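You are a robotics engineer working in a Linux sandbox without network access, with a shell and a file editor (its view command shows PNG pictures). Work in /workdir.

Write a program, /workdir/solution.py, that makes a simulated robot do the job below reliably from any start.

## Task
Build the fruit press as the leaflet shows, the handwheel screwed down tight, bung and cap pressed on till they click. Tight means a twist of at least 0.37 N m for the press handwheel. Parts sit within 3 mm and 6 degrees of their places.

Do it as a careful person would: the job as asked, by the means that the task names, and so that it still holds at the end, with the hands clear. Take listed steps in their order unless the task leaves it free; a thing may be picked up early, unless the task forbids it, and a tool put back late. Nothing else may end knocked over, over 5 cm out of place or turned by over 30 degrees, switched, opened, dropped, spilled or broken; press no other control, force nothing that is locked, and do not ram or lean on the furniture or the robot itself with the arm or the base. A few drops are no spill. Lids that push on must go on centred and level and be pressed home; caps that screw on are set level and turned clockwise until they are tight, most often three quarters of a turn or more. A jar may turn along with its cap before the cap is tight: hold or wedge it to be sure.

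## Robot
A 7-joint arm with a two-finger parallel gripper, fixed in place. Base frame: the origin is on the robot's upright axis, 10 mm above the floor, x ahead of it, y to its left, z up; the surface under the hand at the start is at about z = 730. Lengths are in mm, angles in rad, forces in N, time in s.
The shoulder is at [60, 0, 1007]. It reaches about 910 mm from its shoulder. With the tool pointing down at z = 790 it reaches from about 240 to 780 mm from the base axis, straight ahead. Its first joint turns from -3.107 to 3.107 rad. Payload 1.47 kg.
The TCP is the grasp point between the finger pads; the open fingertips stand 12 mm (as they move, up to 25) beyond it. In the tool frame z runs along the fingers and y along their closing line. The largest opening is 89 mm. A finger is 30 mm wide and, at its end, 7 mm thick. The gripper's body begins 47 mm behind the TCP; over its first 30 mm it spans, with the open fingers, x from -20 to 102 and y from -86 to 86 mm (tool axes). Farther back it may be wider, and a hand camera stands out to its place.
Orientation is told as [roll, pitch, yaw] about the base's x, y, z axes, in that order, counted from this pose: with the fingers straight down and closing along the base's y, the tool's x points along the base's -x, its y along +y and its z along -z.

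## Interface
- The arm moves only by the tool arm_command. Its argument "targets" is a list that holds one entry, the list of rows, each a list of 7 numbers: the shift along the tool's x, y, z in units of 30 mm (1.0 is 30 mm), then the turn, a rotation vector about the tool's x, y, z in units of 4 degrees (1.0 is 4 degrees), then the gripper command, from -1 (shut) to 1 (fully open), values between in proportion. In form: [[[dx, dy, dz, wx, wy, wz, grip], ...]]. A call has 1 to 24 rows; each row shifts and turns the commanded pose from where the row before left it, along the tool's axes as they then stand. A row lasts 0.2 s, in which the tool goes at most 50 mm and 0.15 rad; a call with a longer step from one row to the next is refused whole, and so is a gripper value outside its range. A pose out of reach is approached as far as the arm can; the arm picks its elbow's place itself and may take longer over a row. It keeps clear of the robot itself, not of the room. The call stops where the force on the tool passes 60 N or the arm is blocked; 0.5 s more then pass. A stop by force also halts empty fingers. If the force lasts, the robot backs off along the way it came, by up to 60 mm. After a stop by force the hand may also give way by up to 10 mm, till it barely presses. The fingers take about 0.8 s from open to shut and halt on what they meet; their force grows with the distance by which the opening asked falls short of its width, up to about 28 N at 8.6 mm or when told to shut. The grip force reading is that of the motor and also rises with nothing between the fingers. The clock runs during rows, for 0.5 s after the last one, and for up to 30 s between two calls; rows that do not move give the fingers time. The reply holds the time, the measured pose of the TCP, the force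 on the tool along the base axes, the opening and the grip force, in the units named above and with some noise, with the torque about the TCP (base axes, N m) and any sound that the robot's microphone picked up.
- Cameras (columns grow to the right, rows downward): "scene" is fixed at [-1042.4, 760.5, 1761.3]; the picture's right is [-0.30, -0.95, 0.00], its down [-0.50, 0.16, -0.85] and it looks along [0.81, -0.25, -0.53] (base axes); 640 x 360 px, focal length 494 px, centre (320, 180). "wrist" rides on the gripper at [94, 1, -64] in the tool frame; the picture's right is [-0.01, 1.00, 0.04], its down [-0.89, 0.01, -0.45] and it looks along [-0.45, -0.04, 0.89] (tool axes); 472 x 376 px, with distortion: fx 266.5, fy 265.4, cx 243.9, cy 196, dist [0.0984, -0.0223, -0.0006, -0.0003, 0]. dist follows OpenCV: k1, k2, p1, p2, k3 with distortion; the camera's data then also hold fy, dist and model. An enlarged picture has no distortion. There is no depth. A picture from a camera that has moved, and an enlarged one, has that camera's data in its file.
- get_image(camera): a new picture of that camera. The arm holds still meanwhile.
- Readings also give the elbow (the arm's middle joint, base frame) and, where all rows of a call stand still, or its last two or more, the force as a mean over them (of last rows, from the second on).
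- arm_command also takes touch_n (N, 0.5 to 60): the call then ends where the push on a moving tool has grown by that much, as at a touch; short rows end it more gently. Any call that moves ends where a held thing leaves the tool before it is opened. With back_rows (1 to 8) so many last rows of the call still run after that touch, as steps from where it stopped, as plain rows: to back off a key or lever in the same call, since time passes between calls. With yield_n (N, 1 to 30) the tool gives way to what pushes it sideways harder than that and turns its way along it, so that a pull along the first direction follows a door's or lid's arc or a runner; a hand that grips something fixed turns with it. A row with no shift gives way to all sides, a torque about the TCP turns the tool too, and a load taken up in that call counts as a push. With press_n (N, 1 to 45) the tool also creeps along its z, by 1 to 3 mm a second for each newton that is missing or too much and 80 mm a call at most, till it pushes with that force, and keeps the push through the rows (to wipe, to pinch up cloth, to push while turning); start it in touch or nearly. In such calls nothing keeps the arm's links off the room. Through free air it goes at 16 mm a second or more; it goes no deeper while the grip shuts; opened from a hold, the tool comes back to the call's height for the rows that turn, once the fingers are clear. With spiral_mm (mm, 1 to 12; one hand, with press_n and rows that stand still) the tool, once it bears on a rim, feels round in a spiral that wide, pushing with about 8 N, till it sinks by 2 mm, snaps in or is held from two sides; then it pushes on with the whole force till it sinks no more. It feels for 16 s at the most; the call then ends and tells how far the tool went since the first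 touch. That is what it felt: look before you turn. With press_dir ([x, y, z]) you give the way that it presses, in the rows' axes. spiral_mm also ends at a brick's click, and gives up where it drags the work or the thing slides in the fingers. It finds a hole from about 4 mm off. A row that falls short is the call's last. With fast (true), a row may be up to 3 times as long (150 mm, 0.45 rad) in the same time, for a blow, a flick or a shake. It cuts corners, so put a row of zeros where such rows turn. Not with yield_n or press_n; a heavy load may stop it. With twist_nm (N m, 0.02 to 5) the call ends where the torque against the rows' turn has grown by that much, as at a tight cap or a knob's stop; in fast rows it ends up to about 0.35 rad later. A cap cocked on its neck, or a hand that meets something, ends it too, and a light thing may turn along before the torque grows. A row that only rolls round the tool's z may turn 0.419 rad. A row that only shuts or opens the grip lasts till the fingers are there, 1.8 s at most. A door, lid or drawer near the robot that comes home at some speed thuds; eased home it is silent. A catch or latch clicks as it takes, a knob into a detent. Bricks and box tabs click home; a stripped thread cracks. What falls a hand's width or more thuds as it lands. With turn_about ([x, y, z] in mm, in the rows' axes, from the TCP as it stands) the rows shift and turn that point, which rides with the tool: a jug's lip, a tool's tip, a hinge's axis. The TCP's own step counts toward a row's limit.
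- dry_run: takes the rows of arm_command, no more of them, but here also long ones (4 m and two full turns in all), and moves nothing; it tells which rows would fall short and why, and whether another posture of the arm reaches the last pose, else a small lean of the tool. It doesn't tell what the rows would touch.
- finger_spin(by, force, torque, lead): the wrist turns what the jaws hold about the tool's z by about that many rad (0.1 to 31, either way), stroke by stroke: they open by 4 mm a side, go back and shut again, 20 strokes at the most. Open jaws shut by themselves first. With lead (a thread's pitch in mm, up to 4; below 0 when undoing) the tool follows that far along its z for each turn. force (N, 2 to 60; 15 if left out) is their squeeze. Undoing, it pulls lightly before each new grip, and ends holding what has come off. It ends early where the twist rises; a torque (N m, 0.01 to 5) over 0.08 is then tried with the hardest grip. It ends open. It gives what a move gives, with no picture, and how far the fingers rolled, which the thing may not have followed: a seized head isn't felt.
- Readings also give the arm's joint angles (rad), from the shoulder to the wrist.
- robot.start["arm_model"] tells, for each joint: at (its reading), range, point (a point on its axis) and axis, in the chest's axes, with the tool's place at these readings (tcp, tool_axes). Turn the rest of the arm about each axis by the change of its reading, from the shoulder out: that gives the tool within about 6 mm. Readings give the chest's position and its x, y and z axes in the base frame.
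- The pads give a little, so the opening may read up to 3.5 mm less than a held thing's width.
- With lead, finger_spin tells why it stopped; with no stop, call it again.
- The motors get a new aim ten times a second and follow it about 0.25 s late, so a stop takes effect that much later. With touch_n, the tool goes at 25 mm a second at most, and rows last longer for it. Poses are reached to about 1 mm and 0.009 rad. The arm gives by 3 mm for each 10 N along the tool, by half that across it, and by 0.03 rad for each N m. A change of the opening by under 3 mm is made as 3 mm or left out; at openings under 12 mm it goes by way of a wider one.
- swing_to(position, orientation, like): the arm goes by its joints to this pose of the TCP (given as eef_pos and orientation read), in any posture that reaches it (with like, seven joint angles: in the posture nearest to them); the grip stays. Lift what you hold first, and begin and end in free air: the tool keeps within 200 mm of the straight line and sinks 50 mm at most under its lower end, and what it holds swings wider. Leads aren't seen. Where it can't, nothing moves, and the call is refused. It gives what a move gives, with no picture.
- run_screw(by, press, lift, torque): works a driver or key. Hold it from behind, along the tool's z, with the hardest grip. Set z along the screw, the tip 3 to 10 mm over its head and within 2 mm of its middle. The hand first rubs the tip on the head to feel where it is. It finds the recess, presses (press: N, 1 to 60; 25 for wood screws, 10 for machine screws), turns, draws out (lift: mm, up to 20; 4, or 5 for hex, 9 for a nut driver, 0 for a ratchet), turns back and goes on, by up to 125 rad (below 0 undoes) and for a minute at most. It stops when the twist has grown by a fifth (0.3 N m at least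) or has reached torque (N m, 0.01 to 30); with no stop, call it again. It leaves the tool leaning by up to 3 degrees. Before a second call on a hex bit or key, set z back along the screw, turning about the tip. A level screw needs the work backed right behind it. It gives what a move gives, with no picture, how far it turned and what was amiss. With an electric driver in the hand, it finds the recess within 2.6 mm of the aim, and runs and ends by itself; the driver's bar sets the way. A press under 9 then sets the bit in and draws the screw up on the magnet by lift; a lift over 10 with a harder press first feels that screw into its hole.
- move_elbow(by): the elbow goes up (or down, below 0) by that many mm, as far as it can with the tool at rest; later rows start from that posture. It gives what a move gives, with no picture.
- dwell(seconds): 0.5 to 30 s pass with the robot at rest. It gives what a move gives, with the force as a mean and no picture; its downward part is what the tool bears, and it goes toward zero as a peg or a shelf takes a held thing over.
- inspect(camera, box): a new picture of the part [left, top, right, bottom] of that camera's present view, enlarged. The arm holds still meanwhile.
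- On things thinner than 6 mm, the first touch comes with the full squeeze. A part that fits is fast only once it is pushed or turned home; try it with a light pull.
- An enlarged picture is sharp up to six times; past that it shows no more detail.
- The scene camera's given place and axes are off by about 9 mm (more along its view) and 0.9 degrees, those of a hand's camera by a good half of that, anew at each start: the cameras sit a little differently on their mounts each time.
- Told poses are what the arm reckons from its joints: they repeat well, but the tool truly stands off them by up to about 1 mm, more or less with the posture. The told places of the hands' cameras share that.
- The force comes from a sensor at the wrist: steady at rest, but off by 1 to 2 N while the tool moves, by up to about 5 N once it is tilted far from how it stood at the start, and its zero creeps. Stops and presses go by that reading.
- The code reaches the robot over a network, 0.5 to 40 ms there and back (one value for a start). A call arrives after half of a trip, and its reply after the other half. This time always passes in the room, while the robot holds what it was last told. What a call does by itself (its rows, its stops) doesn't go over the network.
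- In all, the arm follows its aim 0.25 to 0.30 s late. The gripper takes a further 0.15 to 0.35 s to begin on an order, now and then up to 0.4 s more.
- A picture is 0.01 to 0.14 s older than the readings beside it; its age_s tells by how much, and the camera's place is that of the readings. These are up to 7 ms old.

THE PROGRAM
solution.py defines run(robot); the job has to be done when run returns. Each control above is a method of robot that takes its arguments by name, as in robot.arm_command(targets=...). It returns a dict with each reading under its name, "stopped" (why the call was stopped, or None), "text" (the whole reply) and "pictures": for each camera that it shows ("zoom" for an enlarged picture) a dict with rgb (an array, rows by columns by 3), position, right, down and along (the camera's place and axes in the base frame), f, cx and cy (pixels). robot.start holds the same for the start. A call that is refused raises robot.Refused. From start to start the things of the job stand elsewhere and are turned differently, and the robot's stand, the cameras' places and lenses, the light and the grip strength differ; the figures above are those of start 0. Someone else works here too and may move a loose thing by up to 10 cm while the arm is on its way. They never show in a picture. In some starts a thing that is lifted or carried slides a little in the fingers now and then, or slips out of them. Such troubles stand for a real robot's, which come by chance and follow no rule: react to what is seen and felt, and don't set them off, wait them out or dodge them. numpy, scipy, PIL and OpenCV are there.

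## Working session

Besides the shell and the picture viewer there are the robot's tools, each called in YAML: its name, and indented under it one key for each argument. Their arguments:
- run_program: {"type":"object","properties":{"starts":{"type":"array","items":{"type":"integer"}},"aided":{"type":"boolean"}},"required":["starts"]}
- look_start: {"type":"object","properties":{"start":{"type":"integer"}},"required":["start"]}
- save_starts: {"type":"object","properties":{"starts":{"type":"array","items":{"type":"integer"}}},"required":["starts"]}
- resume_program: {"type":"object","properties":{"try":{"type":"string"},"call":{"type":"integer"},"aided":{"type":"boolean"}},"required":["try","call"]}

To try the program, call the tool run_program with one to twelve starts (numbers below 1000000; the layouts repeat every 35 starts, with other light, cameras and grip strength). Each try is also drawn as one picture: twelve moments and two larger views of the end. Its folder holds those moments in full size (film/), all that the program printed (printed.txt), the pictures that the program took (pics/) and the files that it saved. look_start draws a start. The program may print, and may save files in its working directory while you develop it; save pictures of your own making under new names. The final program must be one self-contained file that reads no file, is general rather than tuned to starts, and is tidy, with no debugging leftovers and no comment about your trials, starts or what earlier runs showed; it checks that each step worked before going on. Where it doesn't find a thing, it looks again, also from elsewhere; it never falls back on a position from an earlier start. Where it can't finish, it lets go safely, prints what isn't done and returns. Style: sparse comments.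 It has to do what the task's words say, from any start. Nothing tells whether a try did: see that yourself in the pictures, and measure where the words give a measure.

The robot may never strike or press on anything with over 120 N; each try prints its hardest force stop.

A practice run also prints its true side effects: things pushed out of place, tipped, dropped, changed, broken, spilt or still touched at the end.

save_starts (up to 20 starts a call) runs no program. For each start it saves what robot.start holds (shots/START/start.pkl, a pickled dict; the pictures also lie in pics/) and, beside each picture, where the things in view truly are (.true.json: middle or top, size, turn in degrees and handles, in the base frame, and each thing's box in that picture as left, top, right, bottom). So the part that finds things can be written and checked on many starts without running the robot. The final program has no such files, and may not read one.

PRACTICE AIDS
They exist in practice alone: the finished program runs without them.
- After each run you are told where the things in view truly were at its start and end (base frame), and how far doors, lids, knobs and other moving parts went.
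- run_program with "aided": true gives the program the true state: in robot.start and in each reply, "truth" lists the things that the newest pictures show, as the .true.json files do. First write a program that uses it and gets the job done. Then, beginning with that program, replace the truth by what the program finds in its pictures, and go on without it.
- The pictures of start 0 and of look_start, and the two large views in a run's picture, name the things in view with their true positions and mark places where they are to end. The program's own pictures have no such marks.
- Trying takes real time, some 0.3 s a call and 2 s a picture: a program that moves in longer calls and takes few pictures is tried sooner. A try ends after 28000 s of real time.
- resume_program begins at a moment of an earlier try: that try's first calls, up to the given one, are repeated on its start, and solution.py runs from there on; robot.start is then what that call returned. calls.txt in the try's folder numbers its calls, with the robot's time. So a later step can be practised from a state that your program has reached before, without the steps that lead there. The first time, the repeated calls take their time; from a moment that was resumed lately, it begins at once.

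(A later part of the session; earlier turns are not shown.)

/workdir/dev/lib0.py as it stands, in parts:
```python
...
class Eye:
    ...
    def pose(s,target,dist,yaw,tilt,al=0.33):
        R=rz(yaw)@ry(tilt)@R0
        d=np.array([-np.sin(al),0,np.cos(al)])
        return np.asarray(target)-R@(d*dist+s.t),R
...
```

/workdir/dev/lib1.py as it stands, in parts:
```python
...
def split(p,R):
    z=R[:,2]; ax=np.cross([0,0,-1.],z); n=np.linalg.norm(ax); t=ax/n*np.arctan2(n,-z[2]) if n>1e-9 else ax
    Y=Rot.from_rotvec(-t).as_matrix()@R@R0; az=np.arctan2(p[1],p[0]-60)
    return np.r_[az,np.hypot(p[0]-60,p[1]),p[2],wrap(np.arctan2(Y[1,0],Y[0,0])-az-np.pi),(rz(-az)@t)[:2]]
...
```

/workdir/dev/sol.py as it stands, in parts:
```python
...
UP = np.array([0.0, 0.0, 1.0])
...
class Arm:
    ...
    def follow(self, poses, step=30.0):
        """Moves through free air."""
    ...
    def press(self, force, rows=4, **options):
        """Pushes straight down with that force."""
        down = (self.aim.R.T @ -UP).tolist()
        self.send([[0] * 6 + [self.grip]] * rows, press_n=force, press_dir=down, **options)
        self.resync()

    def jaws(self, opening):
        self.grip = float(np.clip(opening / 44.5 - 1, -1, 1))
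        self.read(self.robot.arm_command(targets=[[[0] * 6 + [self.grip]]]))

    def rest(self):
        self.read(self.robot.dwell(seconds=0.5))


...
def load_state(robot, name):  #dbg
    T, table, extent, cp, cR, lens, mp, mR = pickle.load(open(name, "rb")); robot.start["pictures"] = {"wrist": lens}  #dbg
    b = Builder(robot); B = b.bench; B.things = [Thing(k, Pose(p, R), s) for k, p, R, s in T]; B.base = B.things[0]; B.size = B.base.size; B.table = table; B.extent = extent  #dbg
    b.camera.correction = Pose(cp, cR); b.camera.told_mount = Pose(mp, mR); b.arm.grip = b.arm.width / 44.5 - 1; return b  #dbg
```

```bash
cd /workdir && cat dev/src/g_mover.py dev/src/h_handler.py
```

```text
BALL = unit(Box([-1, -1, -1], [1, 1, 0]).surface(0.3))


class Mover:
    """Takes the hand from place to place, clear of what is on the table."""

    def __init__(self, robot):
        self.arm = Arm(robot)
        self.camera = HandCamera(self.arm)
        self.bench = Bench()
        self.held, self.hold = None, None
        housing = self.camera.mount @ Box([-25, -22, -26], [25, 22, 4]).surface(8)
        bracket = np.linspace([30, 0, -118], self.camera.mount @ [0, 0, -20], 8)[:, None] + CORNERS * [8, 6, 8]
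        self.camera_cloud = np.vstack([housing, *bracket])

    def cloud(self, pose, *openings):
        """Points on the hand, its camera, the wrist and the near end of the forearm."""
        wrist, posture = wrist_centre(pose), upright_posture(pose)
        elbow = SHOULDER + 298 * yawed(posture[0]) @ turn([0, posture[1] + 0.177, 0]) @ UP
        joints = np.vstack([np.linspace(pose @ [0, 0, -247], wrist, 3), np.linspace(wrist, elbow, 8)[1:4]])
        hand = np.vstack([self.camera_cloud] + [hand_cloud(round(opening)) for opening in openings])
        return np.vstack([pose @ hand, *(joints[:, None] + 58 * BALL)])

    def straight_path(self, goal):
        a, b = to_arm_coordinates(self.arm.aim), to_arm_coordinates(goal)
        d = b - a
        steps = max(np.hypot(d[0] * max(a[1], b[1]), d[1]) / 30, np.linalg.norm([d[0] + d[3], d[4], d[5]]) / 0.125)
        return np.linspace(a, b, 3 * int(steps) + 4)

    def can_reach(self, goal):
        return self.arm.can_follow([within_reach(c) for c in self.straight_path(goal + 60 * UP)[3::3]] + [goal])

    def route(self, goal, openings):
        """Poses from above here to above the goal, as low as is safe."""
        path, relief = self.straight_path(goal), self.bench.relief(12, [self.held])
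        load = self.hold @ (self.held.size * self.held.frame) if self.held else np.zeros((0, 3))
        for _ in range(2):
            for c in path:
                pose = within_reach(c)
                c[2] += max(0, relief.overlap(np.vstack([self.cloud(pose, *openings), pose @ load])))
        z = maximum_filter1d(path[:, 2], 7)
        path[:, 2] = np.minimum(np.maximum.accumulate(z), np.maximum.accumulate(z[::-1])[::-1])
        return [within_reach(c) for c in path[::3]]

    def go(self, goal, opening=None):
        """Rises, crosses and comes down to the goal."""
        arm = self.arm
        for second_try in (False, True):
            poses = self.route(goal, [arm.width] if opening is None else np.linspace(arm.width, opening, 3))
            try:
                rise = np.linspace(to_arm_coordinates(arm.aim), to_arm_coordinates(arm.aim + UP * (poses[0].p - arm.aim.p)), 4)
                if rise[-1, 2] > rise[0, 2] + 2:
                    arm.follow([within_reach(c) for c in rise[1:]], 18)
                if second_try or abs(arm.reply["joint angles"][2]) > 0.5:
                    arm.straighten()
                if opening is not None:
                    arm.grip = opening / 44.5 - 1
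                arm.follow(poses[1:], 34)
                break
            except OutOfReach:
                if second_try:
                    raise
        if np.linalg.norm(poses[-1].p - goal.p) > 0.3:
            arm.follow([goal], 16)

    def standpoints(self, target, distance, angles):
        """Goes to one viewpoint after another, leaving out those that are out of reach."""
        relief = self.bench.relief(12, [self.held])
        for roll, slant in angles:
            pose = within_reach(to_arm_coordinates(self.camera.standpoint(target, distance, roll, slant)))
            pose += UP * max(0, relief.overlap(self.cloud(pose, 89)))
            if self.can_reach(pose):
                self.go(pose, 89)
                yield pose

    def size_up_base(self):
        """Finds the base, and calibrates the hand camera on the table round it."""
        bench, camera = self.bench, self.camera
        self.arm.follow([self.arm.aim + UP * max(0, bench.table + 370 - self.arm.aim.p[2])])
        self.arm.straighten()
        scene = View(self.arm.robot.get_image(camera="scene")["pictures"]["scene"], Pose())
        centre = reddest_disc([scene], bench.table + 45)[0]
        behind = Pose(centre * [1, 1, 0] + bench.table * UP, yawed(azimuth(centre))) @ Pose([110, 0, 0])
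        bench.things = [Thing("leaflet", behind, 1.1)]
        wide, close = [], []
        for _ in self.standpoints(centre, 380, [(2.2, 0), (1.1, 0.35), (0, 0), (0, 0.3), (-1.1, 0.35), (-2.2, 0), (-1.5, -0.35)]):
            wide.append(camera.take())
            close.append(camera.zoom(centre, 130))
        tiles = self.scan(azimuth(centre), 65 * DEG)
        camera.correction, bench.table = calibrate(wide + tiles, centre, bench.table)
        for view in close:
            view.camera = view.told @ camera.correction
        bench.find_base(close, reddest_disc(wide, bench.table + 45)[0])
        bench.find_leaflet(wide + tiles)
        return tiles

    def scan(self, middle, half_angle):
        tiles = []
        for angle in np.linspace(middle + half_angle, middle - half_angle, int(half_angle / 0.11) + 1):
            pose = Pose(polar(angle + 0.12, 560, self.bench.table + 400), hand_axes(angle + 0.12 - np.pi / 2, 0.2))
            try:
                self.go(pose, 89)
            except OutOfReach:
                continue
            tiles += [self.camera.take((0, 0, 0.55, 0.55)), self.camera.take((0.45, 0, 1, 0.55))]
        return tiles
Grasp = collections.namedtuple("Grasp", "tool width opening cost")

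# For upright parts: the width between the pads, the height of the fingertips, and the hand's leans in degrees.
GRIPS = {
    "bung": (20.5, 20, (0,)), "drain grid": (23.6, 7.5, (38,)), "pressing plate": (34.8, 43, (35, 41)),
    "block": (51.4, 6, (35, 43, 50)), "thrust ring": (34, 2, (0, 30, 45)), "handwheel": (50.1, 4, (0,)),
    "cap": (21.3, 6, (0,)), "stave": (10, 76, (25,)), "hoop": (15.3, 10.5, (0,)),
}
LYING, ON_EDGE = turn([0, np.pi / 2, 0]), turn([np.pi / 2, 0, 0])
RESTS = {"bung": [LYING, np.eye(3)], "cap": [np.eye(3), LYING], "stave": [LYING, ON_EDGE, np.eye(3)]}
FOUND = 0.05
FAR_LEANS = (0, 20, 35, 45, 52)


def pinch(point, yaw, lean, width, inset=12.0):
    """The tool pose that has point on the fingertips' edge, near its low corner."""
    axes = hand_axes(yaw, lean)
    return Pose(point - axes @ [-inset * np.clip(lean / 0.43, -1, 1), 0, fingertip(width)], axes)


def grasps(thing, leans=None):
    """Ways to take an upright part, with the tool's pose in the part's frame."""
    width, height, own_leans = GRIPS[thing.kind]
    width, height = width * thing.size, height * thing.size
    yaws = np.linspace(0, 2 * np.pi, SYMMETRY.get(thing.kind, 24), endpoint=False)
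    for (rank, lean), yaw, slack in itertools.product(enumerate(leans or own_leans), yaws, (14, 7)):
        point = UP * max(height, 2 + 8 * np.sin(lean * DEG) * (lean < 25) + 3 * np.sin(lean * DEG))
        if thing.kind == "stave":
            tool = pinch(point, yaw + np.pi / 2, lean * DEG, width, 4.5)
        elif thing.kind == "hoop":
            for side in (-1, 1):
                tool = pinch(point + 61.2 * thing.size * heading(yaw + side * np.pi / 2), yaw, lean * DEG, width)
                yield Grasp(tool, width, width + slack, rank + 7 / slack)
            continue
        else:
            tool = pinch(point, yaw, lean * DEG, width, 12 if thing.kind != "handwheel" else 9)
        yield Grasp(tool, width, width + slack, rank + 7 / slack)


def lying_grasps(thing, table):
    """Ways to take a part that lies on its side: across it, or by its ends."""
    axis = thing.pose.R[:, 2]
    along, length = np.arctan2(axis[1], axis[0]), 2 * thing.bounds.half[2] * thing.size
    corners = thing.at(thing.frame)
    for quarter, lean, share in itertools.product(range(4), (57, 45, -33, 0, 30), (0.6, 0.7, 0.8, 0.9)):
        if quarter % 2 and (length > 60 or share > 0.6):
            continue
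        yaw = along + quarter * np.pi / 2
        width = np.ptp(corners @ heading(yaw + np.pi / 2))
        point = thing.pose @ [0, 0, length * (0.5 if quarter % 2 else share)]
        point[2] = max(table, point[2] - thing.middle[2] + corners[:, 2].min()) + 2
        tool = thing.pose.inv() @ pinch(point, yaw, lean * DEG, width, 15)
        for slack in (14, 7):
            yield Grasp(tool, width, width + slack, 7 / slack + 3 * share + 3 * (quarter % 2))


def turned(pose, count):
    return [pose @ Pose(R=yawed(2 * np.pi * k / count)) for k in range(count)]


class Handler(Mover):
    """Picks parts up and puts them down."""

    def awkwardness(self, pose, openings, reliefs):
        """A cost for working at this pose; infinite where the hand cannot be."""
        if not in_reach(pose):
            return np.inf
        cloud = self.cloud(pose, *openings)
        tight = next((cost for cost, relief in reliefs if relief.overlap(cloud) <= 0), np.inf)
        return tight + 0.2 * to_arm_coordinates(pose)[3] ** 2 + max(0, stretch(pose) - 615) / 15

    def plan(self, thing, options, goals, ignore=()):
        """The best grasp that can bring thing to one of the goals, and that goal; or None."""
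        margins = ((0, 8), (1, 4), (3, 2), (8, 0))
        around = [(cost, self.bench.relief(margin, [thing])) for cost, margin in margins]
        there = [(cost, self.bench.relief(margin, [thing, *ignore])) for cost, margin in margins]
        options = [(g.cost + self.awkwardness(thing.pose @ g.tool, (g.width, g.opening), around), g) for g in options]
        plans = []
        for cost, grasp in sorted(options, key=lambda option: option[0]):
            if cost == np.inf or len({id(plan[1]) for plan in plans}) > 5:
                break
            for goal in goals:
                total = cost + self.awkwardness(goal @ grasp.tool, (grasp.width, grasp.width + 7), there)
                if total < np.inf:
                    plans.append((total, grasp, goal))
        refused = set()
        for total, grasp, goal in sorted(plans, key=lambda plan: plan[0]):
            if len(refused) > 8 or refused & {id(grasp), id(goal)}:
                continue
            if not self.can_reach(thing.pose @ grasp.tool):
                refused.add(id(grasp))
            elif not self.can_reach(goal @ grasp.tool):
                refused.add(id(goal))
            else:
                print("   plan %.1f" % total, to_arm_coordinates(thing.pose @ grasp.tool), to_arm_coordinates(goal @ grasp.tool))  #dbg
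                return grasp, goal
        return None

    def others(self, thing):
        return [other for other in self.bench.things if other is not thing and apart(other.middle, thing.middle) < 200]

    def check_place(self, thing):
        """Refines where a part is from a close look, just before it is gripped."""
        view = self.camera.zoom(thing.middle, thing.radius + 12)
        seen = Thing(thing.kind, thing.pose, thing.size)
        turns = thing.kind in SYMMETRY or thing.pose.tilt > 1
        loose = freedom(level=2, height=0.6, yaw=0.08 * turns, tilt=0.015 * (thing.kind == "stave"), growth=0.01)
        support = fit(seen, [view], loose, (7, 3, 1.5), self.others(thing))
        print("   check", thing.kind, "%.2f" % support, seen.middle - thing.middle, "yaw %.1f tilt %.1f s %.3f" % (np.linalg.norm(turn_vector(seen.pose.R @ thing.pose.R.T)) / DEG, seen.pose.tilt / DEG, seen.size / thing.size))  #dbg
        dump("check", [view], [seen], self.others(thing))  #dbg
        if support < (0.15 if thing.faint else 0.4):
            raise Missing(f"the {thing.kind} does not show where it was")
        thing.pose = Pose(thing.pose.p, seen.pose.R)
        thing.pose += (seen.middle - thing.middle) * [1, 1, 0]

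    def look_for(self, thing, near):
        """Finds a part again that was moved or has fallen."""
        bench = self.bench
        near = near * [1, 1, 0] + bench.table * UP
        views = [self.camera.zoom(near, 170) for _ in self.standpoints(near, 330, [(1.2, 0.3), (0, 0), (-1.2, 0.3)])]
        for everywhere in (False, True):
            edges = self.table_edges(self.scan(azimuth(bench.base.pose.p), 80 * DEG)) if everywhere else EdgeMap(views, near - 190, near + 190, bench.table)
            found = [bench.spot(thing.kind, edges, rest, 0.0, [thing]) for rest in RESTS.get(thing.kind, [np.eye(3)])]
            score, seen = max(found, key=lambda entry: entry[0])
            print("   look_for", thing.kind, ["%.2f" % f[0] for f in found], seen.middle, seen.middle - near)  #dbg
            dump("look", views, [seen])  #dbg
            if score > FOUND:
                thing.faint = apart(seen.middle, thing.middle) < 4
                thing.pose = seen.pose
                return
        raise Trouble(f"the {thing.kind} cannot be found")

    def table_edges(self, tiles):
        middle = azimuth(self.bench.base.pose.p)
        reach = np.array([polar(middle + angle, radius, 0) for angle in np.linspace(-1.3, 1.3, 9) for radius in (200, 950)])
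        return EdgeMap(tiles, reach.min(0), reach.max(0), self.bench.table, 2.0)

    def take(self, thing, grasp):
        arm = self.arm
        clear = np.ptp(thing.at(thing.frame)[:, 2]).clip(0, 22) + 4
        self.go(thing.pose @ grasp.tool + (clear + 22) * UP, grasp.opening)
        self.check_place(thing)
        pose = thing.pose @ grasp.tool
        arm.follow([pose + clear * UP], 12)
        if arm.feel(-clear * UP, 5) and arm.pose.p[2] > pose.p[2] + 2:
            raise Missing(f"the fingers met something beside the {thing.kind}")
        arm.jaws(0)
        print("   grip w %.1f of %.1f" % (arm.width, grasp.width), pose.inv() @ arm.pose.p, arm.force)  #dbg
        if not -4.5 < arm.width - grasp.width < 2.5:
            arm.jaws(grasp.opening)
            raise Missing(f"the fingers did not close on the {thing.kind}")
        self.held, self.hold = thing, grasp.tool.inv() + (arm.pose.inv() @ pose.p) * [1, 0, 1]

    def check_hold(self, view):
        """Measures how the held part sits in the fingers, and returns how far it has slid."""
        thing, tool = self.held, self.arm.pose
        thing.pose = tool @ self.hold
        before = thing.at(thing.frame)
        x, y, z = tool.R.T
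        lever = thing.pose.p - tool @ [0, 0, 18]
        loose = np.array([np.r_[shift + np.cross(spin, lever), spin, 0] for shift, spin in (
            (x, 0 * x), (z, 0 * x), (0.3 * y, 0 * x), (0 * x, 0.04 * y), (0 * x, 0.003 * x), (0 * x, 0.003 * z))])
        seen = Thing(thing.kind, thing.pose, thing.size)
        support = fit(seen, [view], np.vstack([loose, freedom(growth=0.02)]), (4, 2, 1.5), self.others(thing))
        print("   hold", "%.2f" % support, "foot", (seen.pose.p - thing.pose.p) @ yawed(tool.yaw), "turn", turn_vector(seen.pose.R @ thing.pose.R.T) @ tool.R / DEG, "s %.3f" % (seen.size / thing.size))  #dbg
        dump("hold", [view], [seen], self.others(thing))  #dbg
        thing.pose = seen.pose
        self.hold = tool.inv() @ seen.pose
        return np.linalg.norm(thing.at(thing.frame) - before, axis=1).max()

    def let_go(self, slack=8):
        self.held.pose = self.arm.pose @ self.hold
        self.held = None
        self.arm.jaws(self.arm.width + slack)

    def clear_spots(self, thing):
        """Roomy places on the table, well within reach."""
        bench = self.bench
        grid = level_grid(bench.base.pose.p - 600, bench.base.pose.p + 600, 15, bench.table).reshape(-1, 3)
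        grid = grid[[cv2.pointPolygonTest(bench.extent, p[:2], True) > -10 for p in grid]]
        relief = bench.relief(0, [thing])
        room = cv2.distanceTransform((relief.heights < bench.table + 2).astype(np.uint8), cv2.DIST_L2, 5)
        x, y = (grid[:, :2].astype(int) - Relief.LOW).T
        room = room[y, x] - thing.bounds.half[:2].max()
        merit = room.clip(None, 75) - 0.2 * abs(apart(grid, SHOULDER) - 540) - 0.04 * apart(grid, thing.middle)
        merit[room < 12] = -np.inf
        while merit.max() > -np.inf:
            spot = grid[merit.argmax()]
            merit[apart(grid, spot) < 70] = -np.inf
            yield spot

    def set_down(self, goal):
        self.go(goal @ self.hold.inv() + 14 * UP)
        self.check_hold(self.camera.zoom(self.arm.pose @ self.hold @ self.held.bounds.middle, self.held.radius + 12))
        self.arm.follow([goal @ self.hold.inv() + 6 * UP], 8)
        if not self.arm.feel(-12 * UP, 3, 1.5):
            raise Trouble(f"the {self.held.kind} did not meet the table")
        print("   down", (self.arm.pose @ self.hold).p - goal.p)  #dbg
        thing = self.held
        self.let_go()
        thing.pose = goal

    def put_aside(self):
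        """Stands the held part on a clear patch of the table."""
        reliefs = [(0, self.bench.relief(4, [self.held]))]
        goals = [goal for spot in itertools.islice(self.clear_spots(self.held), 3) for goal in turned(Pose(spot), 12)]
        self.set_down(min(goals, key=lambda goal: self.awkwardness(goal @ self.hold.inv() + 3 * UP, [self.arm.width + 8], reliefs)))

    def rearrange(self, thing):
        """Stands a part up, or brings it to where it is easier to take."""
        lying = thing.pose.tilt > 1
        options = list(lying_grasps(thing, self.bench.table) if lying else grasps(thing, FAR_LEANS))
        spots = list(itertools.islice(self.clear_spots(thing), 3))
        choices = [turned(Pose(spot), 12) for spot in spots]
        if lying:
            level = Pose(R=yawed(-np.arctan2(*thing.pose.R[1::-1, 2]))) @ (thing.pose + -thing.middle * [1, 1, 0] + -self.bench.table * UP)
            choices += [[Pose(spot, yawed(azimuth(spot) + yaw)) @ level for yaw in (0, -0.6, 0.6)] for spot in spots]
        for goals in choices:
            plan = self.plan(thing, options, goals)
            if plan:
                self.take(thing, plan[0])
                return self.set_down(plan[1])
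        raise Trouble(f"the hand cannot get at the {thing.kind}")

    def fetch(self, thing, goals, ignore=()):
        """Takes a part so that it can go to one of the goals, and returns that goal."""
        for _ in range(4):
            plan = thing.pose.tilt < 1 and self.plan(thing, grasps(thing), goals, ignore)
            if plan:
                self.take(thing, plan[0])
                return plan[1]
            self.rearrange(thing)
        raise Trouble(f"no grip was found for the {thing.kind}")
```

```bash
cd /workdir && cat dev/src/i_steps.py dev/src/z_dbg.py dev/e12.py dev/build.py dev/mock.py dev/data.py dev/dv.py dev/show.py; cat /tmp/m.py; ls /tmp/*.pkl | head -50; ls runs | tail -8
```

```text
PARTS = ("hoop", "pressing plate", "block", "block", "handwheel", "thrust ring", "bung", "cap", "drain grid")
PROBES = [radius * heading(2 * np.pi * k / count) for radius, count in ((0, 1), (1.5, 6), (3.0, 12)) for k in range(count)]


class Builder(Handler):
    def take_stock(self):
        bench = self.bench
        edges = self.table_edges(self.size_up_base())
        score, rack = bench.spot("full rack", edges)
        bench.things.append(Thing("rack", rack.pose, bench.size))
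        bench.things += [Thing("stave", Pose(rack.at(slot), rack.pose.R), bench.size) for slot in RACK_SLOTS]
        for kind in PARTS:
            score, thing = bench.spot(kind, edges, LYING if kind == "bung" else np.eye(3))
            print(kind, "%.2f" % score, thing.middle)  #dbg
            bench.things.append(thing)
        bench.extent = cv2.convexHull(np.vstack([thing.at(thing.frame)[:, :2] for thing in bench.things]).astype(np.float32))

    def seat(self, height, radius=0.0, angle=0.0):
        base = self.bench.base
        return Pose(base.at(radius * heading(angle) + height * UP), base.pose.R @ yawed(angle))

    def line_up(self, goal, gap):
        """Hovers over a goal on the base, and returns the tool pose for it as the hand camera sees it."""
        base, thing = self.bench.base, self.held
        self.go(goal @ self.hold.inv() + gap * UP)
        view = self.camera.zoom(self.arm.pose @ self.hold @ thing.bounds.middle, thing.radius + 15)
        self.check_hold(view)
        seen = Thing("base", base.pose, base.size)
        views = [view, self.camera.zoom(base.at([0, 0, 60]), 115)]
        support = fit(seen, views, freedom(level=1, height=0.5, yaw=0.003), (3, 1.5), self.others(base))
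        print("   base", "%.2f" % support, (seen.pose.p - base.pose.p) @ yawed(self.arm.pose.yaw), "%.2f" % (wrap(seen.pose.yaw - base.pose.yaw) / DEG))  #dbg
        dump("base", views, [seen], self.others(base))  #dbg
        return seen.pose @ base.pose.inv() @ goal @ self.hold.inv()

    def engage(self, mouth, depth):
        """Feels the held part into, or onto, what begins at the pose mouth."""
        arm, tool = self.arm, self.line_up(mouth, 10)
        for offset in PROBES:
            arm.follow([arm.aim + UP * (tool.p + 3.5 - arm.aim.p), tool + offset + 3.5 * UP], 8)
            touched = arm.feel(-(3.5 + depth) * UP, 3.5, 1.5)
            print("   probe", offset, touched, (arm.pose.p - tool.p) @ yawed(tool.yaw), arm.force)  #dbg
            if not touched or arm.pose.p[2] < tool.p[2] - 0.6 * depth:
                return tool
        raise Trouble(f"the {self.held.kind} would not go in")

    def lower(self, height, force=6):
        """Lowers the held part till it bears, and returns how far its foot is above that height."""
        foot = lambda: (self.arm.pose @ self.hold).p[2] - height
        if foot() < 8 or not self.arm.feel(-(foot() - 4) * UP, force):
            self.arm.feel(-(foot() + 4) * UP, force, 1.5)
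        print("   lower %.1f" % foot(), self.arm.force)  #dbg
        return foot()

    def thread(self, thing, height):
        """Slides a part down the spindle."""
        top, seat = self.seat(SPINDLE_TOP), self.seat(height)
        deepest = seat + UP * max(0, top.p[2] - seat.p[2] - (100 if thing.kind == "drain grid" else 200))
        goal = self.fetch(thing, turned(deepest, 24))
        self.engage(Pose(top.p, goal.R), 6)
        if self.lower(deepest.p[2]) > 3:
            raise Trouble(f"the {thing.kind} does not go down")
        self.let_go()
        thing.pose = Pose(seat.p, goal.R)

    def set_stave(self, thing, socket):
        seat = self.seat(FLOOR, SOCKET_RADIUS, socket * np.pi / 5)
        goal = self.fetch(thing, turned(seat, 2), self.bench.all("stave"))
        self.engage(goal + (SOCKET_TOP - FLOOR) * thing.size * UP, 6)
        if self.lower(seat.p[2], 4) > 3:
            raise Trouble("the stave does not go down")
        self.let_go()
        thing.pose = goal

    def set_bung(self, thing):
        mouth = self.seat(DRAIN_TOP, DRAIN_RADIUS)
        goal = self.fetch(thing, turned(mouth + -9 * UP, 24))
        tool = self.line_up(Pose(mouth.p, goal.R), 10)
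        self.arm.follow([tool + 3.5 * UP], 8)
        self.arm.feel(-12 * UP, 4, 1.5)
        for force in (10, 25, 45):
            self.arm.press(force)
            print("   press", force, self.arm.pose.p - tool.p, self.arm.force, self.arm.reply["stopped"])  #dbg
        self.let_go()
        thing.pose = goal

    def attempt(self, step, thing, *details):
        """Does a step, and sets about it anew after a mishap."""
        for tries_left in range(2, -1, -1):
            try:
                if self.held:
                    self.put_aside()
                return step(thing, *details)
            except Trouble as trouble:
                print(f"{thing.kind}: {trouble}")
                if not tries_left:
                    raise
                if isinstance(trouble, Dropped):
                    self.held = None
                    self.look_for(thing, self.arm.pose.p)
                elif isinstance(trouble, Missing):
                    self.look_for(thing, thing.middle)
import pickle, time  #dbg
DUMPS = []  #dbg
def dump(tag, views, things, others=()):  #dbg
    pack = lambda ts: [(t.kind, t.pose.p, t.pose.R, t.size) for t in ts]  #dbg
    DUMPS.append(tag); pickle.dump(([dict(rgb=v.rgb, f=v.f, c=v.centre, p=v.camera.p, R=v.camera.R, clear=np.packbits(v.clear), tp=v.tool.p, tR=v.tool.R) for v in views], pack(things), pack(others)), open("d%03d_%s_%s.pkl" % (len(DUMPS), tag, things[0].kind.replace(" ", "")), "wb"))  #dbg
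def save_state(b, name):  #dbg
    pickle.dump(([(t.kind, t.pose.p, t.pose.R, t.size) for t in b.bench.things], b.bench.table, b.bench.extent, b.camera.correction.p, b.camera.correction.R, b.camera.lens, b.camera.told_mount.p, b.camera.told_mount.R), open(name, "wb"))  #dbg
def load_state(robot, name):  #dbg
    T, table, extent, cp, cR, lens, mp, mR = pickle.load(open(name, "rb")); robot.start["pictures"] = {"wrist": lens}  #dbg
    b = Builder(robot); B = b.bench; B.things = [Thing(k, Pose(p, R), s) for k, p, R, s in T]; B.base = B.things[0]; B.size = B.base.size; B.table = table; B.extent = extent  #dbg
    b.camera.correction = Pose(cp, cR); b.camera.told_mount = Pose(mp, mR); b.arm.grip = b.arm.width / 44.5 - 1; return b  #dbg
def run(robot):
    b=Builder(robot); t0=time.time()
    b.take_stock(); save_state(b,'state.pkl'); B=b.bench
    def say(x): print(x,b.arm.reply['t'],round(time.time()-t0),round(time.process_time()))
    say('bung'); b.attempt(b.set_bung,B.all('bung')[0])
    say('grid'); b.attempt(b.thread,B.all('drain grid')[0],FLOOR)
    for k,st in enumerate(B.all('stave')):
        say('stave'); b.attempt(b.set_stave,st,k)
    b.go(b.arm.aim+UP*100); say('end'); save_state(b,'end.pkl')
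import sys,glob,re
final='final' in sys.argv
extra=[a for a in sys.argv[1:] if a.endswith('.py')]
s='\n\n'.join(open(f).read().rstrip()+'\n' for f in sorted(glob.glob('/workdir/dev/src/*.py'))+extra)
if final: s=''.join(l for l in s.splitlines(True) if '#dbg' not in l)
open('/workdir/dev/sol.py' if 'lib' in sys.argv else '/workdir/solution.py','w').write(s)
from data import *
import sol
class Fake:
    class Refused(Exception): pass
    def __init__(s,n):
        s.start=pickle.load(open(f'/workdir/shots/{n}/start.pkl','rb')); s.pose=Pose(s.start['eef_pos'],FINGERS_DOWN); s.w=89; s.t=0; s.calls=0; s.grab=0; s.b=None; s.worst=0
    def reply(s,stopped=None,heard=None):
        s.calls+=1
        return dict(t=round(s.t),eef_pos=s.pose.p.tolist(),orientation=Rotation.from_matrix(s.pose.R@FINGERS_DOWN).as_euler('xyz'),width=s.w,ft_force=[0,0,0],moment=[0,0,0],stopped=stopped,heard=heard,text='',**{'joint angles':[0]*7})
    def arm_command(s,targets,**o):
        assert 1<=len(targets[0])<=24
        for r in targets[0]:
            r=np.array(r); assert np.linalg.norm(r[:3])*30<=50 and (np.linalg.norm(r[3:6])*4*DEG<=.15 or not r[3:5].any()) and abs(r[6])<=1
            s.pose=s.pose@Pose(r[:3]*30,turn(r[3:6]*4*DEG)); s.t+=.2; s.w=max((r[6]+1)*44.5,s.grab if r[6]==-1 else 0)
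            s.worst=max(s.worst,stretch(s.pose))
            if 'touch_n' in o and s.b.held and ((s.pose@s.b.hold)@(s.b.held.frame*s.b.held.size))[:,2].min()<s.b.bench.table: return s.reply('as much as was asked')
        s.t+=.5; return s.reply(heard='click' if 'press_n' in o else None)
    def dry_run(s,targets): assert len(targets[0])<=24; s.calls+=1; return dict(text='')
    def swing_to(s,**k): return s.reply()
    def dwell(s,**k): return s.reply()
def builder(n,quiet=True):
    r=Fake(n); b=Builder(r); r.b=b; B=b.bench; T=loadfound(n)
    B.base=T[0]; B.size=B.base.size; B.table=T[1].pose.p[2]; rack=T[2]
    B.things=T[:2]+[Thing('rack',rack.pose,B.size)]+[Thing('stave',Pose(rack.at(q),rack.pose.R),B.size) for q in RACK_SLOTS]+T[3:]
    B.extent=cv2.convexHull(np.vstack([t.at(t.frame)[:,:2] for t in B.things]).astype(np.float32))
    az=azimuth(B.base.pose.p); r.pose=Pose(polar(az,500,1140),hand_axes(az)); b.arm.read(r.reply()); b.arm.resync()
    b.camera.zoom=lambda *a:None; sol.fit=lambda *a,**k:.5; sol.dump=lambda *a:None
    if quiet: sol.print=lambda *a,**k:None
    take=b.take
    def t2(thing,g): r.grab=g.width; take(thing,g); r.takes.append((thing.kind,g))
    b.take=t2; r.takes=[]
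    return b,r
import sys,json,glob,pickle,time,os
sys.path.insert(0,'/workdir/dev')
os.system('python3 /workdir/dev/build.py lib')
from sol import *
from show import grid,gam
def loadpic(f):
    p=json.load(open(f[:-4]+'.json')); p['rgb']=cv2.imread(f)[...,::-1].copy(); return p
def truth(i):
    T={}
    for c in ('scene','wrist'):
        for t in json.load(open(f'/workdir/shots/{i%35}/pics/000_{c}.true.json'))['things']: T[(t['name'],tuple(t['centre']))]=t
    return list(T.values())
def runviews(run,width=89):
    n=int(run.split('start')[-1]); s=pickle.load(open(f'/workdir/shots/{n}/start.pkl','rb'))
    class R: start=s
    cam=HandCamera(Arm(R)); V=[]
    for f in sorted(glob.glob(run+'/pics/*zoom.png')):
        v=View(loadpic(f),Pose()); v.tool=v.told@cam.told_mount.inv(); v.name=f.split('/')[-1][:3]
        for so in finger_solids(width): v.hide(v.tool@so.corners(7))
        V.append(v)
    return V,s
def survey(n):
    run=sorted(glob.glob(f'/workdir/runs/01[5-9]_start{n}'))[-1]; V,s=runviews(run); V=[v for v in V]
    k=sum(1 for v in V if v.f<1.3*s['pictures']['wrist']['f']); wide,zoom,tiles=V[0:2*k:2],V[1:2*k:2],V[2*k:]
    c,_=reddest_disc([View(s['pictures']['scene'],Pose())],785)
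    if not os.path.exists(run+'/cal.pkl'):
        co,z=calibrate(wide+tiles,c,740.); pickle.dump((co.p,co.R,z),open(run+'/cal.pkl','wb'))
    p,R,z=pickle.load(open(run+'/cal.pkl','rb'))
    for v in V: v.camera=v.told@Pose(p,R)
    return wide,zoom,tiles,c,z
def mosaic(V,lo,hi,pitch,z):
    g=level_grid(lo,hi,pitch,z); o=0;n=1e-9
    for v in V:
        t,u=v.sample(g); w=(u/(50+apart(g,v.camera.p))**4*1e8)[...,None]; o=o+t*w; n=n+w
    return gam(np.clip(np.exp(o/n)-20,0,255),.8)
def overlay(v,things,scale=2,others=(),g=.7,crop=None):
    im=cv2.resize(gam(v.rgb,g),None,fx=scale,fy=scale,interpolation=cv2.INTER_CUBIC)
    for t in things:
        p,a=t.outline(v.camera.p,2.0,[o for o in others if o is not t])
        for u in (v.project(p)+.5)*scale-.5:
            x,y=int(round(u[0])),int(round(u[1]))
            if 0<=x<im.shape[1] and 0<=y<im.shape[0]: im[y,x]=(0,255,255)
    if crop:
        u=(v.project(things[0].middle)*scale).astype(int); im=np.pad(im,((crop,crop),(crop,crop),(0,0)))[max(u[1],0):u[1]+2*crop,max(u[0],0):u[0]+2*crop]
    return im
def getbase(n):
    wide,zoom,tiles,c,z=survey(n)
    c,_=reddest_disc(wide,z+45)
    em=EdgeMap(zoom,c-140,c+140,z)
    near=apart(em.grid,c)<25
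    sc,b=max((em.candidates(Thing('base',Pose(),s),[0],1,near)[0] for s in np.arange(.9,1.09,.01)),key=lambda f:f[0])
    sc2,b=em.candidates(Thing('base',Pose(),b.size),np.arange(0,360,2)*DEG,1,near)[0]
    b.q=fit(b,zoom,freedom(2,.5,0,.03,.01))
    return wide,zoom,tiles,b,z
GOOD=[n for n in range(35) if n not in (6,9,16,24,29,34)]
def loadfound(n): return [Thing(k,Pose(p,R),s) for k,p,R,s in pickle.load(open(f'/tmp/found{n}.pkl','rb'))]
def seeing(V,t): return sorted([v for v in V if v.sample(t.at(t.bounds.corners())[None])[1].all()],key=lambda v:apart(v.camera.p,t.middle))
def crop(v,p,r,size=110):
    u=v.project(p); h=v.f*r/np.linalg.norm(p-v.camera.p); k=size/2/h
    return gam(cv2.warpAffine(v.rgb,np.array([[k,0,size/2-k*u[0]],[0,k,size/2-k*u[1]]]),(size,size),flags=cv2.INTER_CUBIC),.7)
def loadbench(n):
    B=Bench.__new__(Bench); B.things=loadfound(n); B.base=B.things[0]; B.size=B.base.size; B.table=B.things[1].pose.p[2]; return B
def loaddump(f):
    V,T,O=pickle.load(open(f,'rb')); vs=[]
    for d in V:
        v=View(dict(rgb=d['rgb'],f=d['f'],cx=d['c'][0]+.5,cy=d['c'][1]+.5,position=d['p'],right=d['R'][:,0],down=d['R'][:,1],along=d['R'][:,2]),Pose())
        v.clear=np.unpackbits(d['clear'])[:v.clear.size].reshape(v.clear.shape); v.tool=Pose(d['tp'],d['tR']); vs.append(v)
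    un=lambda ts:[Thing(k,Pose(p,R),s) for k,p,R,s in ts]
    return vs,un(T),un(O)
# dv.py run cols scale pattern...
from data import *
ims=[];L=[]
for pat in sys.argv[4:]:
    for f in sorted(glob.glob(f'/workdir/runs/{sys.argv[1]}/d*{pat}*.pkl')):
        V,T,O=loaddump(f)
        for v in V:
            v.rgb=v.rgb.copy(); v.rgb[...,2][v.clear==0]|=64
            ims.append(overlay(v,T,float(sys.argv[3]),O)); L.append(f.split('/')[-1][:-4])
grid(ims,int(sys.argv[2]),labels=L)
import sys,pickle,numpy as np,cv2
def grid(ims,cols,out='/tmp/z.png',labels=None,scale=1):
    if scale!=1: ims=[cv2.resize(i,None,fx=scale,fy=scale,interpolation=cv2.INTER_AREA if scale<1 else cv2.INTER_CUBIC) for i in ims]
    H=max(i.shape[0] for i in ims);W=max(i.shape[1] for i in ims)
    o=np.zeros((H*((len(ims)+cols-1)//cols),W*cols,3),np.uint8)
    for k,i in enumerate(ims):
        i=np.ascontiguousarray(i if i.ndim==3 else np.dstack([i]*3)).astype(np.uint8)
        if labels: cv2.putText(i,str(labels[k]),(2,12),0,0.45,(0,255,0),1)
        o[H*(k//cols):H*(k//cols)+i.shape[0],W*(k%cols):W*(k%cols)+i.shape[1]]=i
    cv2.imwrite(out,o[...,::-1])
def gam(i,g=0.6): return (255*(i/255.)**g).astype(np.uint8)
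if __name__=='__main__':
    P=pickle.load(open(sys.argv[1]+'/pics.pkl','rb'))
    if len(sys.argv)==2: print([(i,p['tag']) for i,p in enumerate(P)])
    else:
        ids=[int(x) for x in sys.argv[3:]]
        grid([gam(P[i]['rgb'],0.75) for i in ids],int(sys.argv[2]),labels=ids)
import sys; sys.path.insert(0,'/workdir/dev')
from mock import *
b,r=builder(0,False); B=b.bench; t0=time.time()
def say(x): print(x,r.t,r.calls,round(time.time()-t0))
say('bung'); b.set_bung(B.all('bung')[0])
say('grid'); b.thread(B.all('drain grid')[0],FLOOR)
for k,st in enumerate(B.all('stave')[:2]):
    say('stave'); b.set_stave(st,k)
say('end')
/tmp/found0.pkl
/tmp/found1.pkl
/tmp/found10.pkl
/tmp/found11.pkl
/tmp/found12.pkl
/tmp/found13.pkl
/tmp/found14.pkl
/tmp/found15.pkl
/tmp/found17.pkl
/tmp/found18.pkl
/tmp/found19.pkl
/tmp/found2.pkl
/tmp/found20.pkl
/tmp/found21.pkl
/tmp/found22.pkl
/tmp/found23.pkl
/tmp/found25.pkl
/tmp/found26.pkl
/tmp/found27.pkl
/tmp/found28.pkl
/tmp/found3.pkl
/tmp/found30.pkl
/tmp/found31.pkl
/tmp/found32.pkl
/tmp/found33.pkl
/tmp/found4.pkl
/tmp/found5.pkl
/tmp/found7.pkl
/tmp/found8.pkl
018_start33
018_start34
019_start9
020_start0
021_start0
022_start0
023_start0
024_start0
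```

```bash
cd /workdir && cat runs/024_start0/printed.txt | cut -c1-260 | head -70; sed -n 95,150p runs/024_start0/calls.txt | cut -c1-220; ls runs/024_start0
```

```text
cal 5541 [  1.    1.3   7.7  -2.2   4.3   7.8 730.7] 0.26
hoop 0.21 [464.4 129.9 741.1]
pressing plate 0.19 [797.5 194.5 761.2]
block 0.25 [644.3  23.4 740.8]
block 0.21 [ 705.  -110.7  740.8]
handwheel 0.11 [640.1 162.8 739.8]
thrust ring 0.17 [267.8 197.5 734.7]
bung 0.10 [ 98.5 365.3 741. ]
cap 0.22 [165.4 319.3 740.8]
drain grid 0.27 [600.4 -77.2 738.8]
bung 55.9 72 30
   plan 6.1 [  1.5 367.2 761.2   1.8  -0.6  -0.1] [  1.1 538.2 761.2   1.   -0.5   0.3]
   check bung 0.69 [0.  0.4 0.1] yaw 1.3 tilt 90.0 s 1.000
   grip w 35.7 of 38.6 [-0.8  0.7 -0.3] [-0.2 -0.2  0.2]
   hold 0.83 foot [ 0.1 -0.1  0.4] turn [-0.   0.4  0. ] s 1.011
   down [ 0.1 -0.6  0.5]
   plan 2.7 [  1.1 545.3 762.2  -0.6   0.3   0.5] [  1.1 516.5 759.   -0.1  -0.1  -1. ]
   check bung 0.63 [-0.5  1.4 -0.1] yaw 0.2 tilt 90.0 s 0.999
   grip w 19.7 of 20.8 [-0.4  0.2 -0.3] [-0.1  0.1  0.4]
   hold 0.59 foot [-0.   0.2 -0.3] turn [ 0.  -0.1 -0. ] s 0.982
   down [ 0.4 -0.1  0.2]
   plan 3.5 [  1.1 537.9 776.5  -0.1   0.    0. ] [  0.7 414.5 810.9  -0.1   0.    0. ]
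   check bung 0.59 [ 0.7  0.1 -0.1] yaw 0.0 tilt 0.0 s 0.999
   grip w 19.7 of 20.8 [ 0.1  0.4 -0. ] [-0.1  0.   0.3]
   hold 0.53 foot [-0.2  0.1 -0. ] turn [ 0.  -0.3  0. ] s 0.994
   base 0.54 [0.2 0.4 0.1] -0.01
   press 10 [ 0.3  0.1 -4.1] [-3.3 -2.7  8.8] None
   heard snap 147.4
   press 25 [ 0.3  0.3 -7.9] [-7.6 -6.5 20.9] None
   press 45 [ 0.3  0.3 -8.1] [-15.6 -13.3  42.9] None
grid 150.8 137 32
   plan 3.5 [ -0.1 539.7 765.8  -0.1  -0.1  -0.7] [  0.8 488.  856.9   0.1   0.   -0.7]
   follow stopped: t: 152.3
eef_pos: [381.3, 263.6, 809.4]
orientation: [0.002, 0.0, -2.578]
ft_force: [0.3, 0.1, 0.6]
moment: [-0.01, 0.01, 0.0]
width: 28.9
grasp_force: 0.7
joint angles: [1.199, 0.113, -0.506, 2.436, 0.094, 0.609, 0.054]
elbow: [111.9, 64.0, 1293.1]
joints allow a turn about the tool's z of: [3.491, -3.142]
chest position: [-0.0, 0.0, 1007.2]
chest axes: [[1.0, 0.0, 0.0], [0.0, 1.0, 0.0], [0.0, 0.
drain grid: stopped in row 3: the force on the tool passed its limit at 60 N (the readings are from after the stop); the commanded pose is now the measured one
   plan 3.5 [ -0.1 539.7 765.8  -0.1  -0.1  -0.7] [  0.8 488.  856.9   0.1   0.   -0.7]
   check drain grid 0.59 [ 0.1  1.  -0. ] yaw 0.0 tilt 0.0 s 0.999
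   grip w 23.5 of 24.0 [-0.   0.3 -0.2] [-0.1  0.1  0. ]
   hold 0.71 foot [0.1 0.3 0.2] turn [ 0.  -0.3  0. ] s 1.010
   base 0.64 [0.2 0.8 0.4] -0.00
   probe [0. 0. 0.] False [-0.1  0.1 -6. ] [ 0.2  0.  -0.9]
   lower -4.1 [ 0.4 -0.2 -1. ]
stave 180.5 160 33
   dry would fall short: row 5, 6, 7, 8, 9, 10, 11 (row 5: joint 1 at its end (1 is at the shoulder); short by 12.0 mm and 0.017 rad; another posture of the arm reaches the last
   dry would fall short: row 5, 6, 7, 8, 9, 10, 11 (row 5: joint 1 at its end (1 is at the shoulder); short by 12.0 mm and 0.017 rad; another posture of the arm reaches the last
   dry would fall short: row 4, 5, 6, 7, 8, 9, 10, 11, 12 (row 4: joint 1 at its end (1 is at the shoulder); short by 10.0 mm and 0.035 rad; another posture of the arm reaches t
   dry would fall short: row 4, 5, 6, 7, 8, 9, 10, 11, 12 (row 4: joint 1 at its end (1 is at the shoulder); short by 10.0 mm and 0.035 rad; another posture of the arm reaches t
   dry would fall short: row 5, 6, 7, 8, 9, 10, 11, 12 (row 5: joint 1 at its end (1 is at the shoulder); short by 10.0 mm and 0.017 rad; another posture of the arm reaches the 
   dry would fall short: row 5, 6, 7, 8, 9, 10, 11, 12 (row 5: joint 1 at its end (1 is at the shoulder); short by 10.0 mm and 0.017 rad; another posture of the arm reaches the 
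   dry would fall short: row 6, 7, 8, 9, 10, 11 (row 6: joint 1 at its end (1 is at the shoulder); short by 19.0 mm and 0.035 rad; another posture of the arm reaches the last po
   dry would fall short: row 6, 7, 8, 9, 10, 11 (row 6: joint 1 at its end (1 is at the shoulder); short by 19.0 mm and 0.035 rad; another posture of the arm reaches the last po
   dry would fall short: row 4, 5, 6, 7, 8, 9, 10, 11, 12 (row 4: joint 1 at its end (1 is at the shoulder); short by 10.0 mm and 0.035 rad; another posture of the arm reaches t
   dry would fall short: row 4, 5, 6, 7, 8, 9, 10, 11, 12 (row 4: joint 1 at its end (1 is at the shoulder); short by 10.0 mm and 0.035 rad; another posture of the arm reaches t
   dry would fall short: row 5, 6, 7, 8, 9, 10, 11, 12 (row 5: joint 1 at its end (1 is at the shoulder); short by 10.0 mm and 0.017 rad; another posture of the arm reaches the 
   dry would fall short: row 5, 6, 7, 8, 9, 10, 11, 12 (row 5: joint 1 at its end (1 is at the shoulder); short by 10.0 mm and 0.017 rad; another posture of the arm reaches the 
   dry would fall short: row 6, 7, 8, 9, 10, 11 (row 6: joint 1 at its end (1 is at the shoulder); short by 19.0 mm and 0.035 rad; another posture of the arm reaches the last po
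   dry would fall short: row 6, 7, 8, 9, 10, 11 (row 6: joint 1 at its end (1 is at the shoulder); short by 19.0 mm and 0.035 rad; another posture of the arm reaches the last po
   dry would fall short: row 4, 5, 6, 7, 8, 9, 10, 11, 12 (row 4: joint 1 at its end (1 is at the shoulder); short by 10.0 mm and 0.035 rad; another posture of the arm reaches t
   dry would fall short: row 4, 5, 6, 7, 8, 9, 10, 11, 12 (row 4: joint 1 at its end (1 is at the shoulder); short by 10.0 mm and 0.035 rad; another posture of the arm reaches t
   dry would fall short: row 5, 6, 7, 8, 9, 10, 11, 12 (row 5: joint 1 at its end (1 is at the shoulder); short by 10.0 mm and 0.017 rad; another posture of the arm reaches the 
95 112.4 s arm_command
96 116.0 s arm_command
97 116.0 s inspect
98 117.0 s arm_command
99 118.8 s arm_command
100 120.1 s arm_command
101 121.3 s arm_command
102 124.5 s arm_command
103 124.5 s inspect
104 125.3 s arm_command
105 127.4 s arm_command
106 128.5 s arm_command
107 128.9 s dry_run
108 128.9 s dry_run
109 130.2 s arm_command
110 132.3 s arm_command
111 132.4 s inspect
112 133.3 s arm_command
113 135.1 s arm_command
114 136.3 s arm_command
115 137.5 s arm_command
116 140.6 s arm_command
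117 141.8 s arm_command
118 141.8 s inspect
119 141.9 s inspect
120 142.8 s arm_command
121 144.7 s arm_command
122 146.1 s arm_command
123 147.4 s arm_command
124 148.8 s arm_command
125 150.8 s arm_command
126 151.2 s dry_run
127 151.2 s dry_run
128 152.3 s arm_command
129 152.5 s dry_run
130 152.6 s dry_run
131 153.8 s arm_command
132 155.2 s swing_to
133 159.1 s arm_command
134 159.2 s inspect
135 160.2 s arm_command
136 161.7 s arm_command
137 163.1 s arm_command
138 164.3 s arm_command
139 169.1 s arm_command
140 169.9 s arm_command
141 169.9 s inspect
142 170.0 s inspect
143 171.0 s arm_command
144 173.0 s arm_command
145 177.4 s arm_command
146 179.3 s arm_command
147 180.5 s arm_command
148 180.7 s dry_run
149 180.7 s dry_run
150 180.9 s dry_run
calls.txt
d001_check_bung.pkl
d002_hold_bung.pkl
d003_check_bung.pkl
d004_hold_bung.pkl
d005_check_bung.pkl
d006_hold_bung.pkl
d007_base_base.pkl
d008_check_draingrid.pkl
d009_hold_draingrid.pkl
d010_base_base.pkl
film
film.png
pics
printed.txt
solution.py
state.pkl
```

View /workdir/start0/pics/000_scene.png

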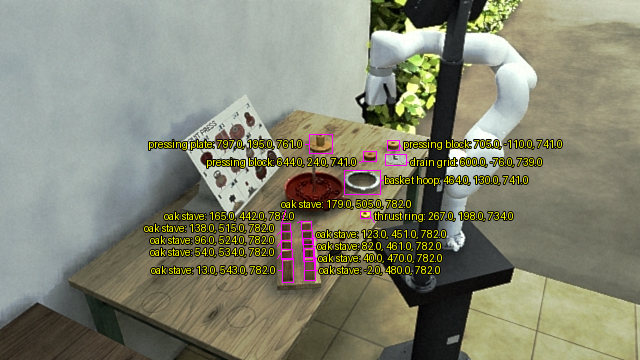

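```bash
cd /workdir && cat > dev/e13.py <<'E'
def run(robot):
    b=load_state(robot,'/workdir/runs/024_start0/state.pkl'); a=b.arm; a.grip=-1
    def say(t): 
        r=a.reply; print(t,r['t'],a.pose.p,r['orientation'],a.force,r['moment'],a.width,r['stopped'],[l for l in r['text'].split('\n') if ':' not in l[:45] or 'press' in l])
    say('start')
    for f in (10,25,45): a.press(f); say(f)
    a.rest(); say('rest')
    a.jaws(a.width+8); say('open')
    a.rest(); say('rest')
    for k in range(6):
        try: a.follow([a.aim+UP*10],5)
        except Trouble as t: print(t)
        say('up')
E
python3 dev/build.py dev/e13.py && python3 -c "import solution"
```

```text
(no output)
```

resume_program:
  try: "024_start0"
  call: 121

```text
start 0: the program ran to its end; ended at 164 s after 12 calls; force stops 0; side effects: none; picture: runs/025_start0/film.png
truly, at the start (base frame, mm): oak stave middle [-2.0, 480.0, 782.0], turned -103.0 degrees; oak stave middle [40.0, 470.0, 782.0], turned -103.0 degrees; oak stave middle [82.0, 461.0, 782.0], turned -103.0 degrees; oak stave middle [123.0, 451.0, 782.0], turned -103.0 degrees; oak stave middle [165.0, 442.0, 782.0], turned -103.0 degrees; oak stave middle [13.0, 543.0, 782.0], turned -103.0 degrees; oak stave middle [54.0, 534.0, 782.0], turned -103.0 degrees; oak stave middle [96.0, 524.0, 782.0], turned -103.0 degrees; oak stave middle [138.0, 515.0, 782.0], turned -103.0 degrees; oak stave middle [179.0, 505.0, 782.0], turned -103.0 degrees; basket hoop middle [464.0, 130.0, 741.0], turned -166.0 degrees; drain grid middle [600.0, -76.0, 739.0], turned -120.0 degrees; pressing plate middle [797.0, 195.0, 761.0], turned -133.0 degrees; pressing block middle [705.0, -110.0, 741.0], turned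 -142.0 degrees; pressing block middle [644.0, 24.0, 741.0], turned 125.0 degrees; thrust ring middle [267.0, 198.0, 734.0], turned -125.0 degrees
truly, at the end (base frame, mm): oak stave middle [-2.0, 480.0, 782.0], turned -103.0 degrees; oak stave middle [40.0, 470.0, 782.0], turned -103.0 degrees; oak stave middle [82.0, 461.0, 782.0], turned -103.0 degrees; oak stave middle [123.0, 451.0, 782.0], turned -103.0 degrees; oak stave middle [165.0, 442.0, 782.0], turned -103.0 degrees; oak stave middle [13.0, 543.0, 782.0], turned -103.0 degrees; oak stave middle [54.0, 534.0, 782.0], turned -103.0 degrees; oak stave middle [96.0, 524.0, 782.0], turned -103.0 degrees; oak stave middle [138.0, 515.0, 782.0], turned -103.0 degrees; oak stave middle [179.0, 505.0, 782.0], turned -103.0 degrees; basket hoop middle [464.0, 130.0, 741.0], turned -166.0 degrees; drain grid middle [600.0, -76.0, 739.0], turned -120.0 degrees; pressing plate middle [797.0, 195.0, 761.0], turned -133.0 degrees; pressing block middle [705.0, -110.0, 741.0], turned -142.0 degrees; pressing block middle [644.0, 24.0, 741.0], turned 125.0 degrees; thrust ring middle [267.0, 198.0, 734.0], turned -125.0 degrees
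start 147.9 [380.8 263.5 819. ] [0.004, 0.005, -2.575] [-0.1 -0.1  0.6] [0.0, -0.01, -0.01] 21.1 stopped in row 7: the force on the tool changed by as much as was asked; the commanded pose now lies on the row's line, as far along as the tool got []
10 149.3 [381.1 263.6 817.7] [0.004, 0.002, -2.574] [-2.5 -2.4  8.5] [-0.13, 0.15, 0.01] 21.1 None []
   heard snap 150.7
25 150.7 [380.9 263.7 813.1] [0.006, 0.002, -2.574] [-7.5 -6.  21. ] [-0.32, 0.22, 0.0] 21.1 None []
45 152.0 [381.2 263.8 812.6] [0.0, 0.004, -2.576] [-15.4 -12.3  42.6] [-0.31, 0.36, 0.02] 21.1 None []
rest 153.0 [381.2 263.8 812.6] [0.0, 0.004, -2.576] [-15.7 -12.6  44. ] [-0.33, 0.37, 0.02] 21.1 None []
open 155.6 [381.2 263.8 812.6] [0.0, 0.0, -2.576] [-0.1  0.   0.3] [0.02, 0.02, 0.0] 28.9 None []
rest 156.6 [381.2 263.8 812.6] [0.0, 0.0, -2.576] [ 0.  -0.1  0.2] [0.03, 0.01, 0.0] 28.9 None []
up 157.8 [382.2 263.4 808.8] [0.007, -0.002, -2.58] [-2.  -3.1 11.6] [-0.32, 0.03, -0.09] 29.6 None []
up 158.9 [380.7 263.6 814.5] [0.002, 0.004, -2.58] [ 0.1 -0.1  0.1] [0.01, 0.01, 0.0] 28.9 None []
up 160.1 [380.8 263.6 824.1] [0.002, 0.005, -2.58] [-0.1 -0.1  0.1] [0.01, -0.01, -0.01] 28.9 None []
up 161.2 [380.9 263.7 834.3] [0.002, 0.005, -2.58] [0.1 0.  0. ] [-0.01, 0.02, -0.01] 28.9 None []
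up 162.4 [380.9 263.5 844.7] [0.002, 0.005, -2.58] [0. 0. 0.] [0.0, 0.01, 0.0] 28.9 None []
up 163.5 [380.7 264.2 854.3] [0.002, 0.005, -2.58] [-0.2  0.   0. ] [0.0, -0.02, 0.0] 28.9 None []
```

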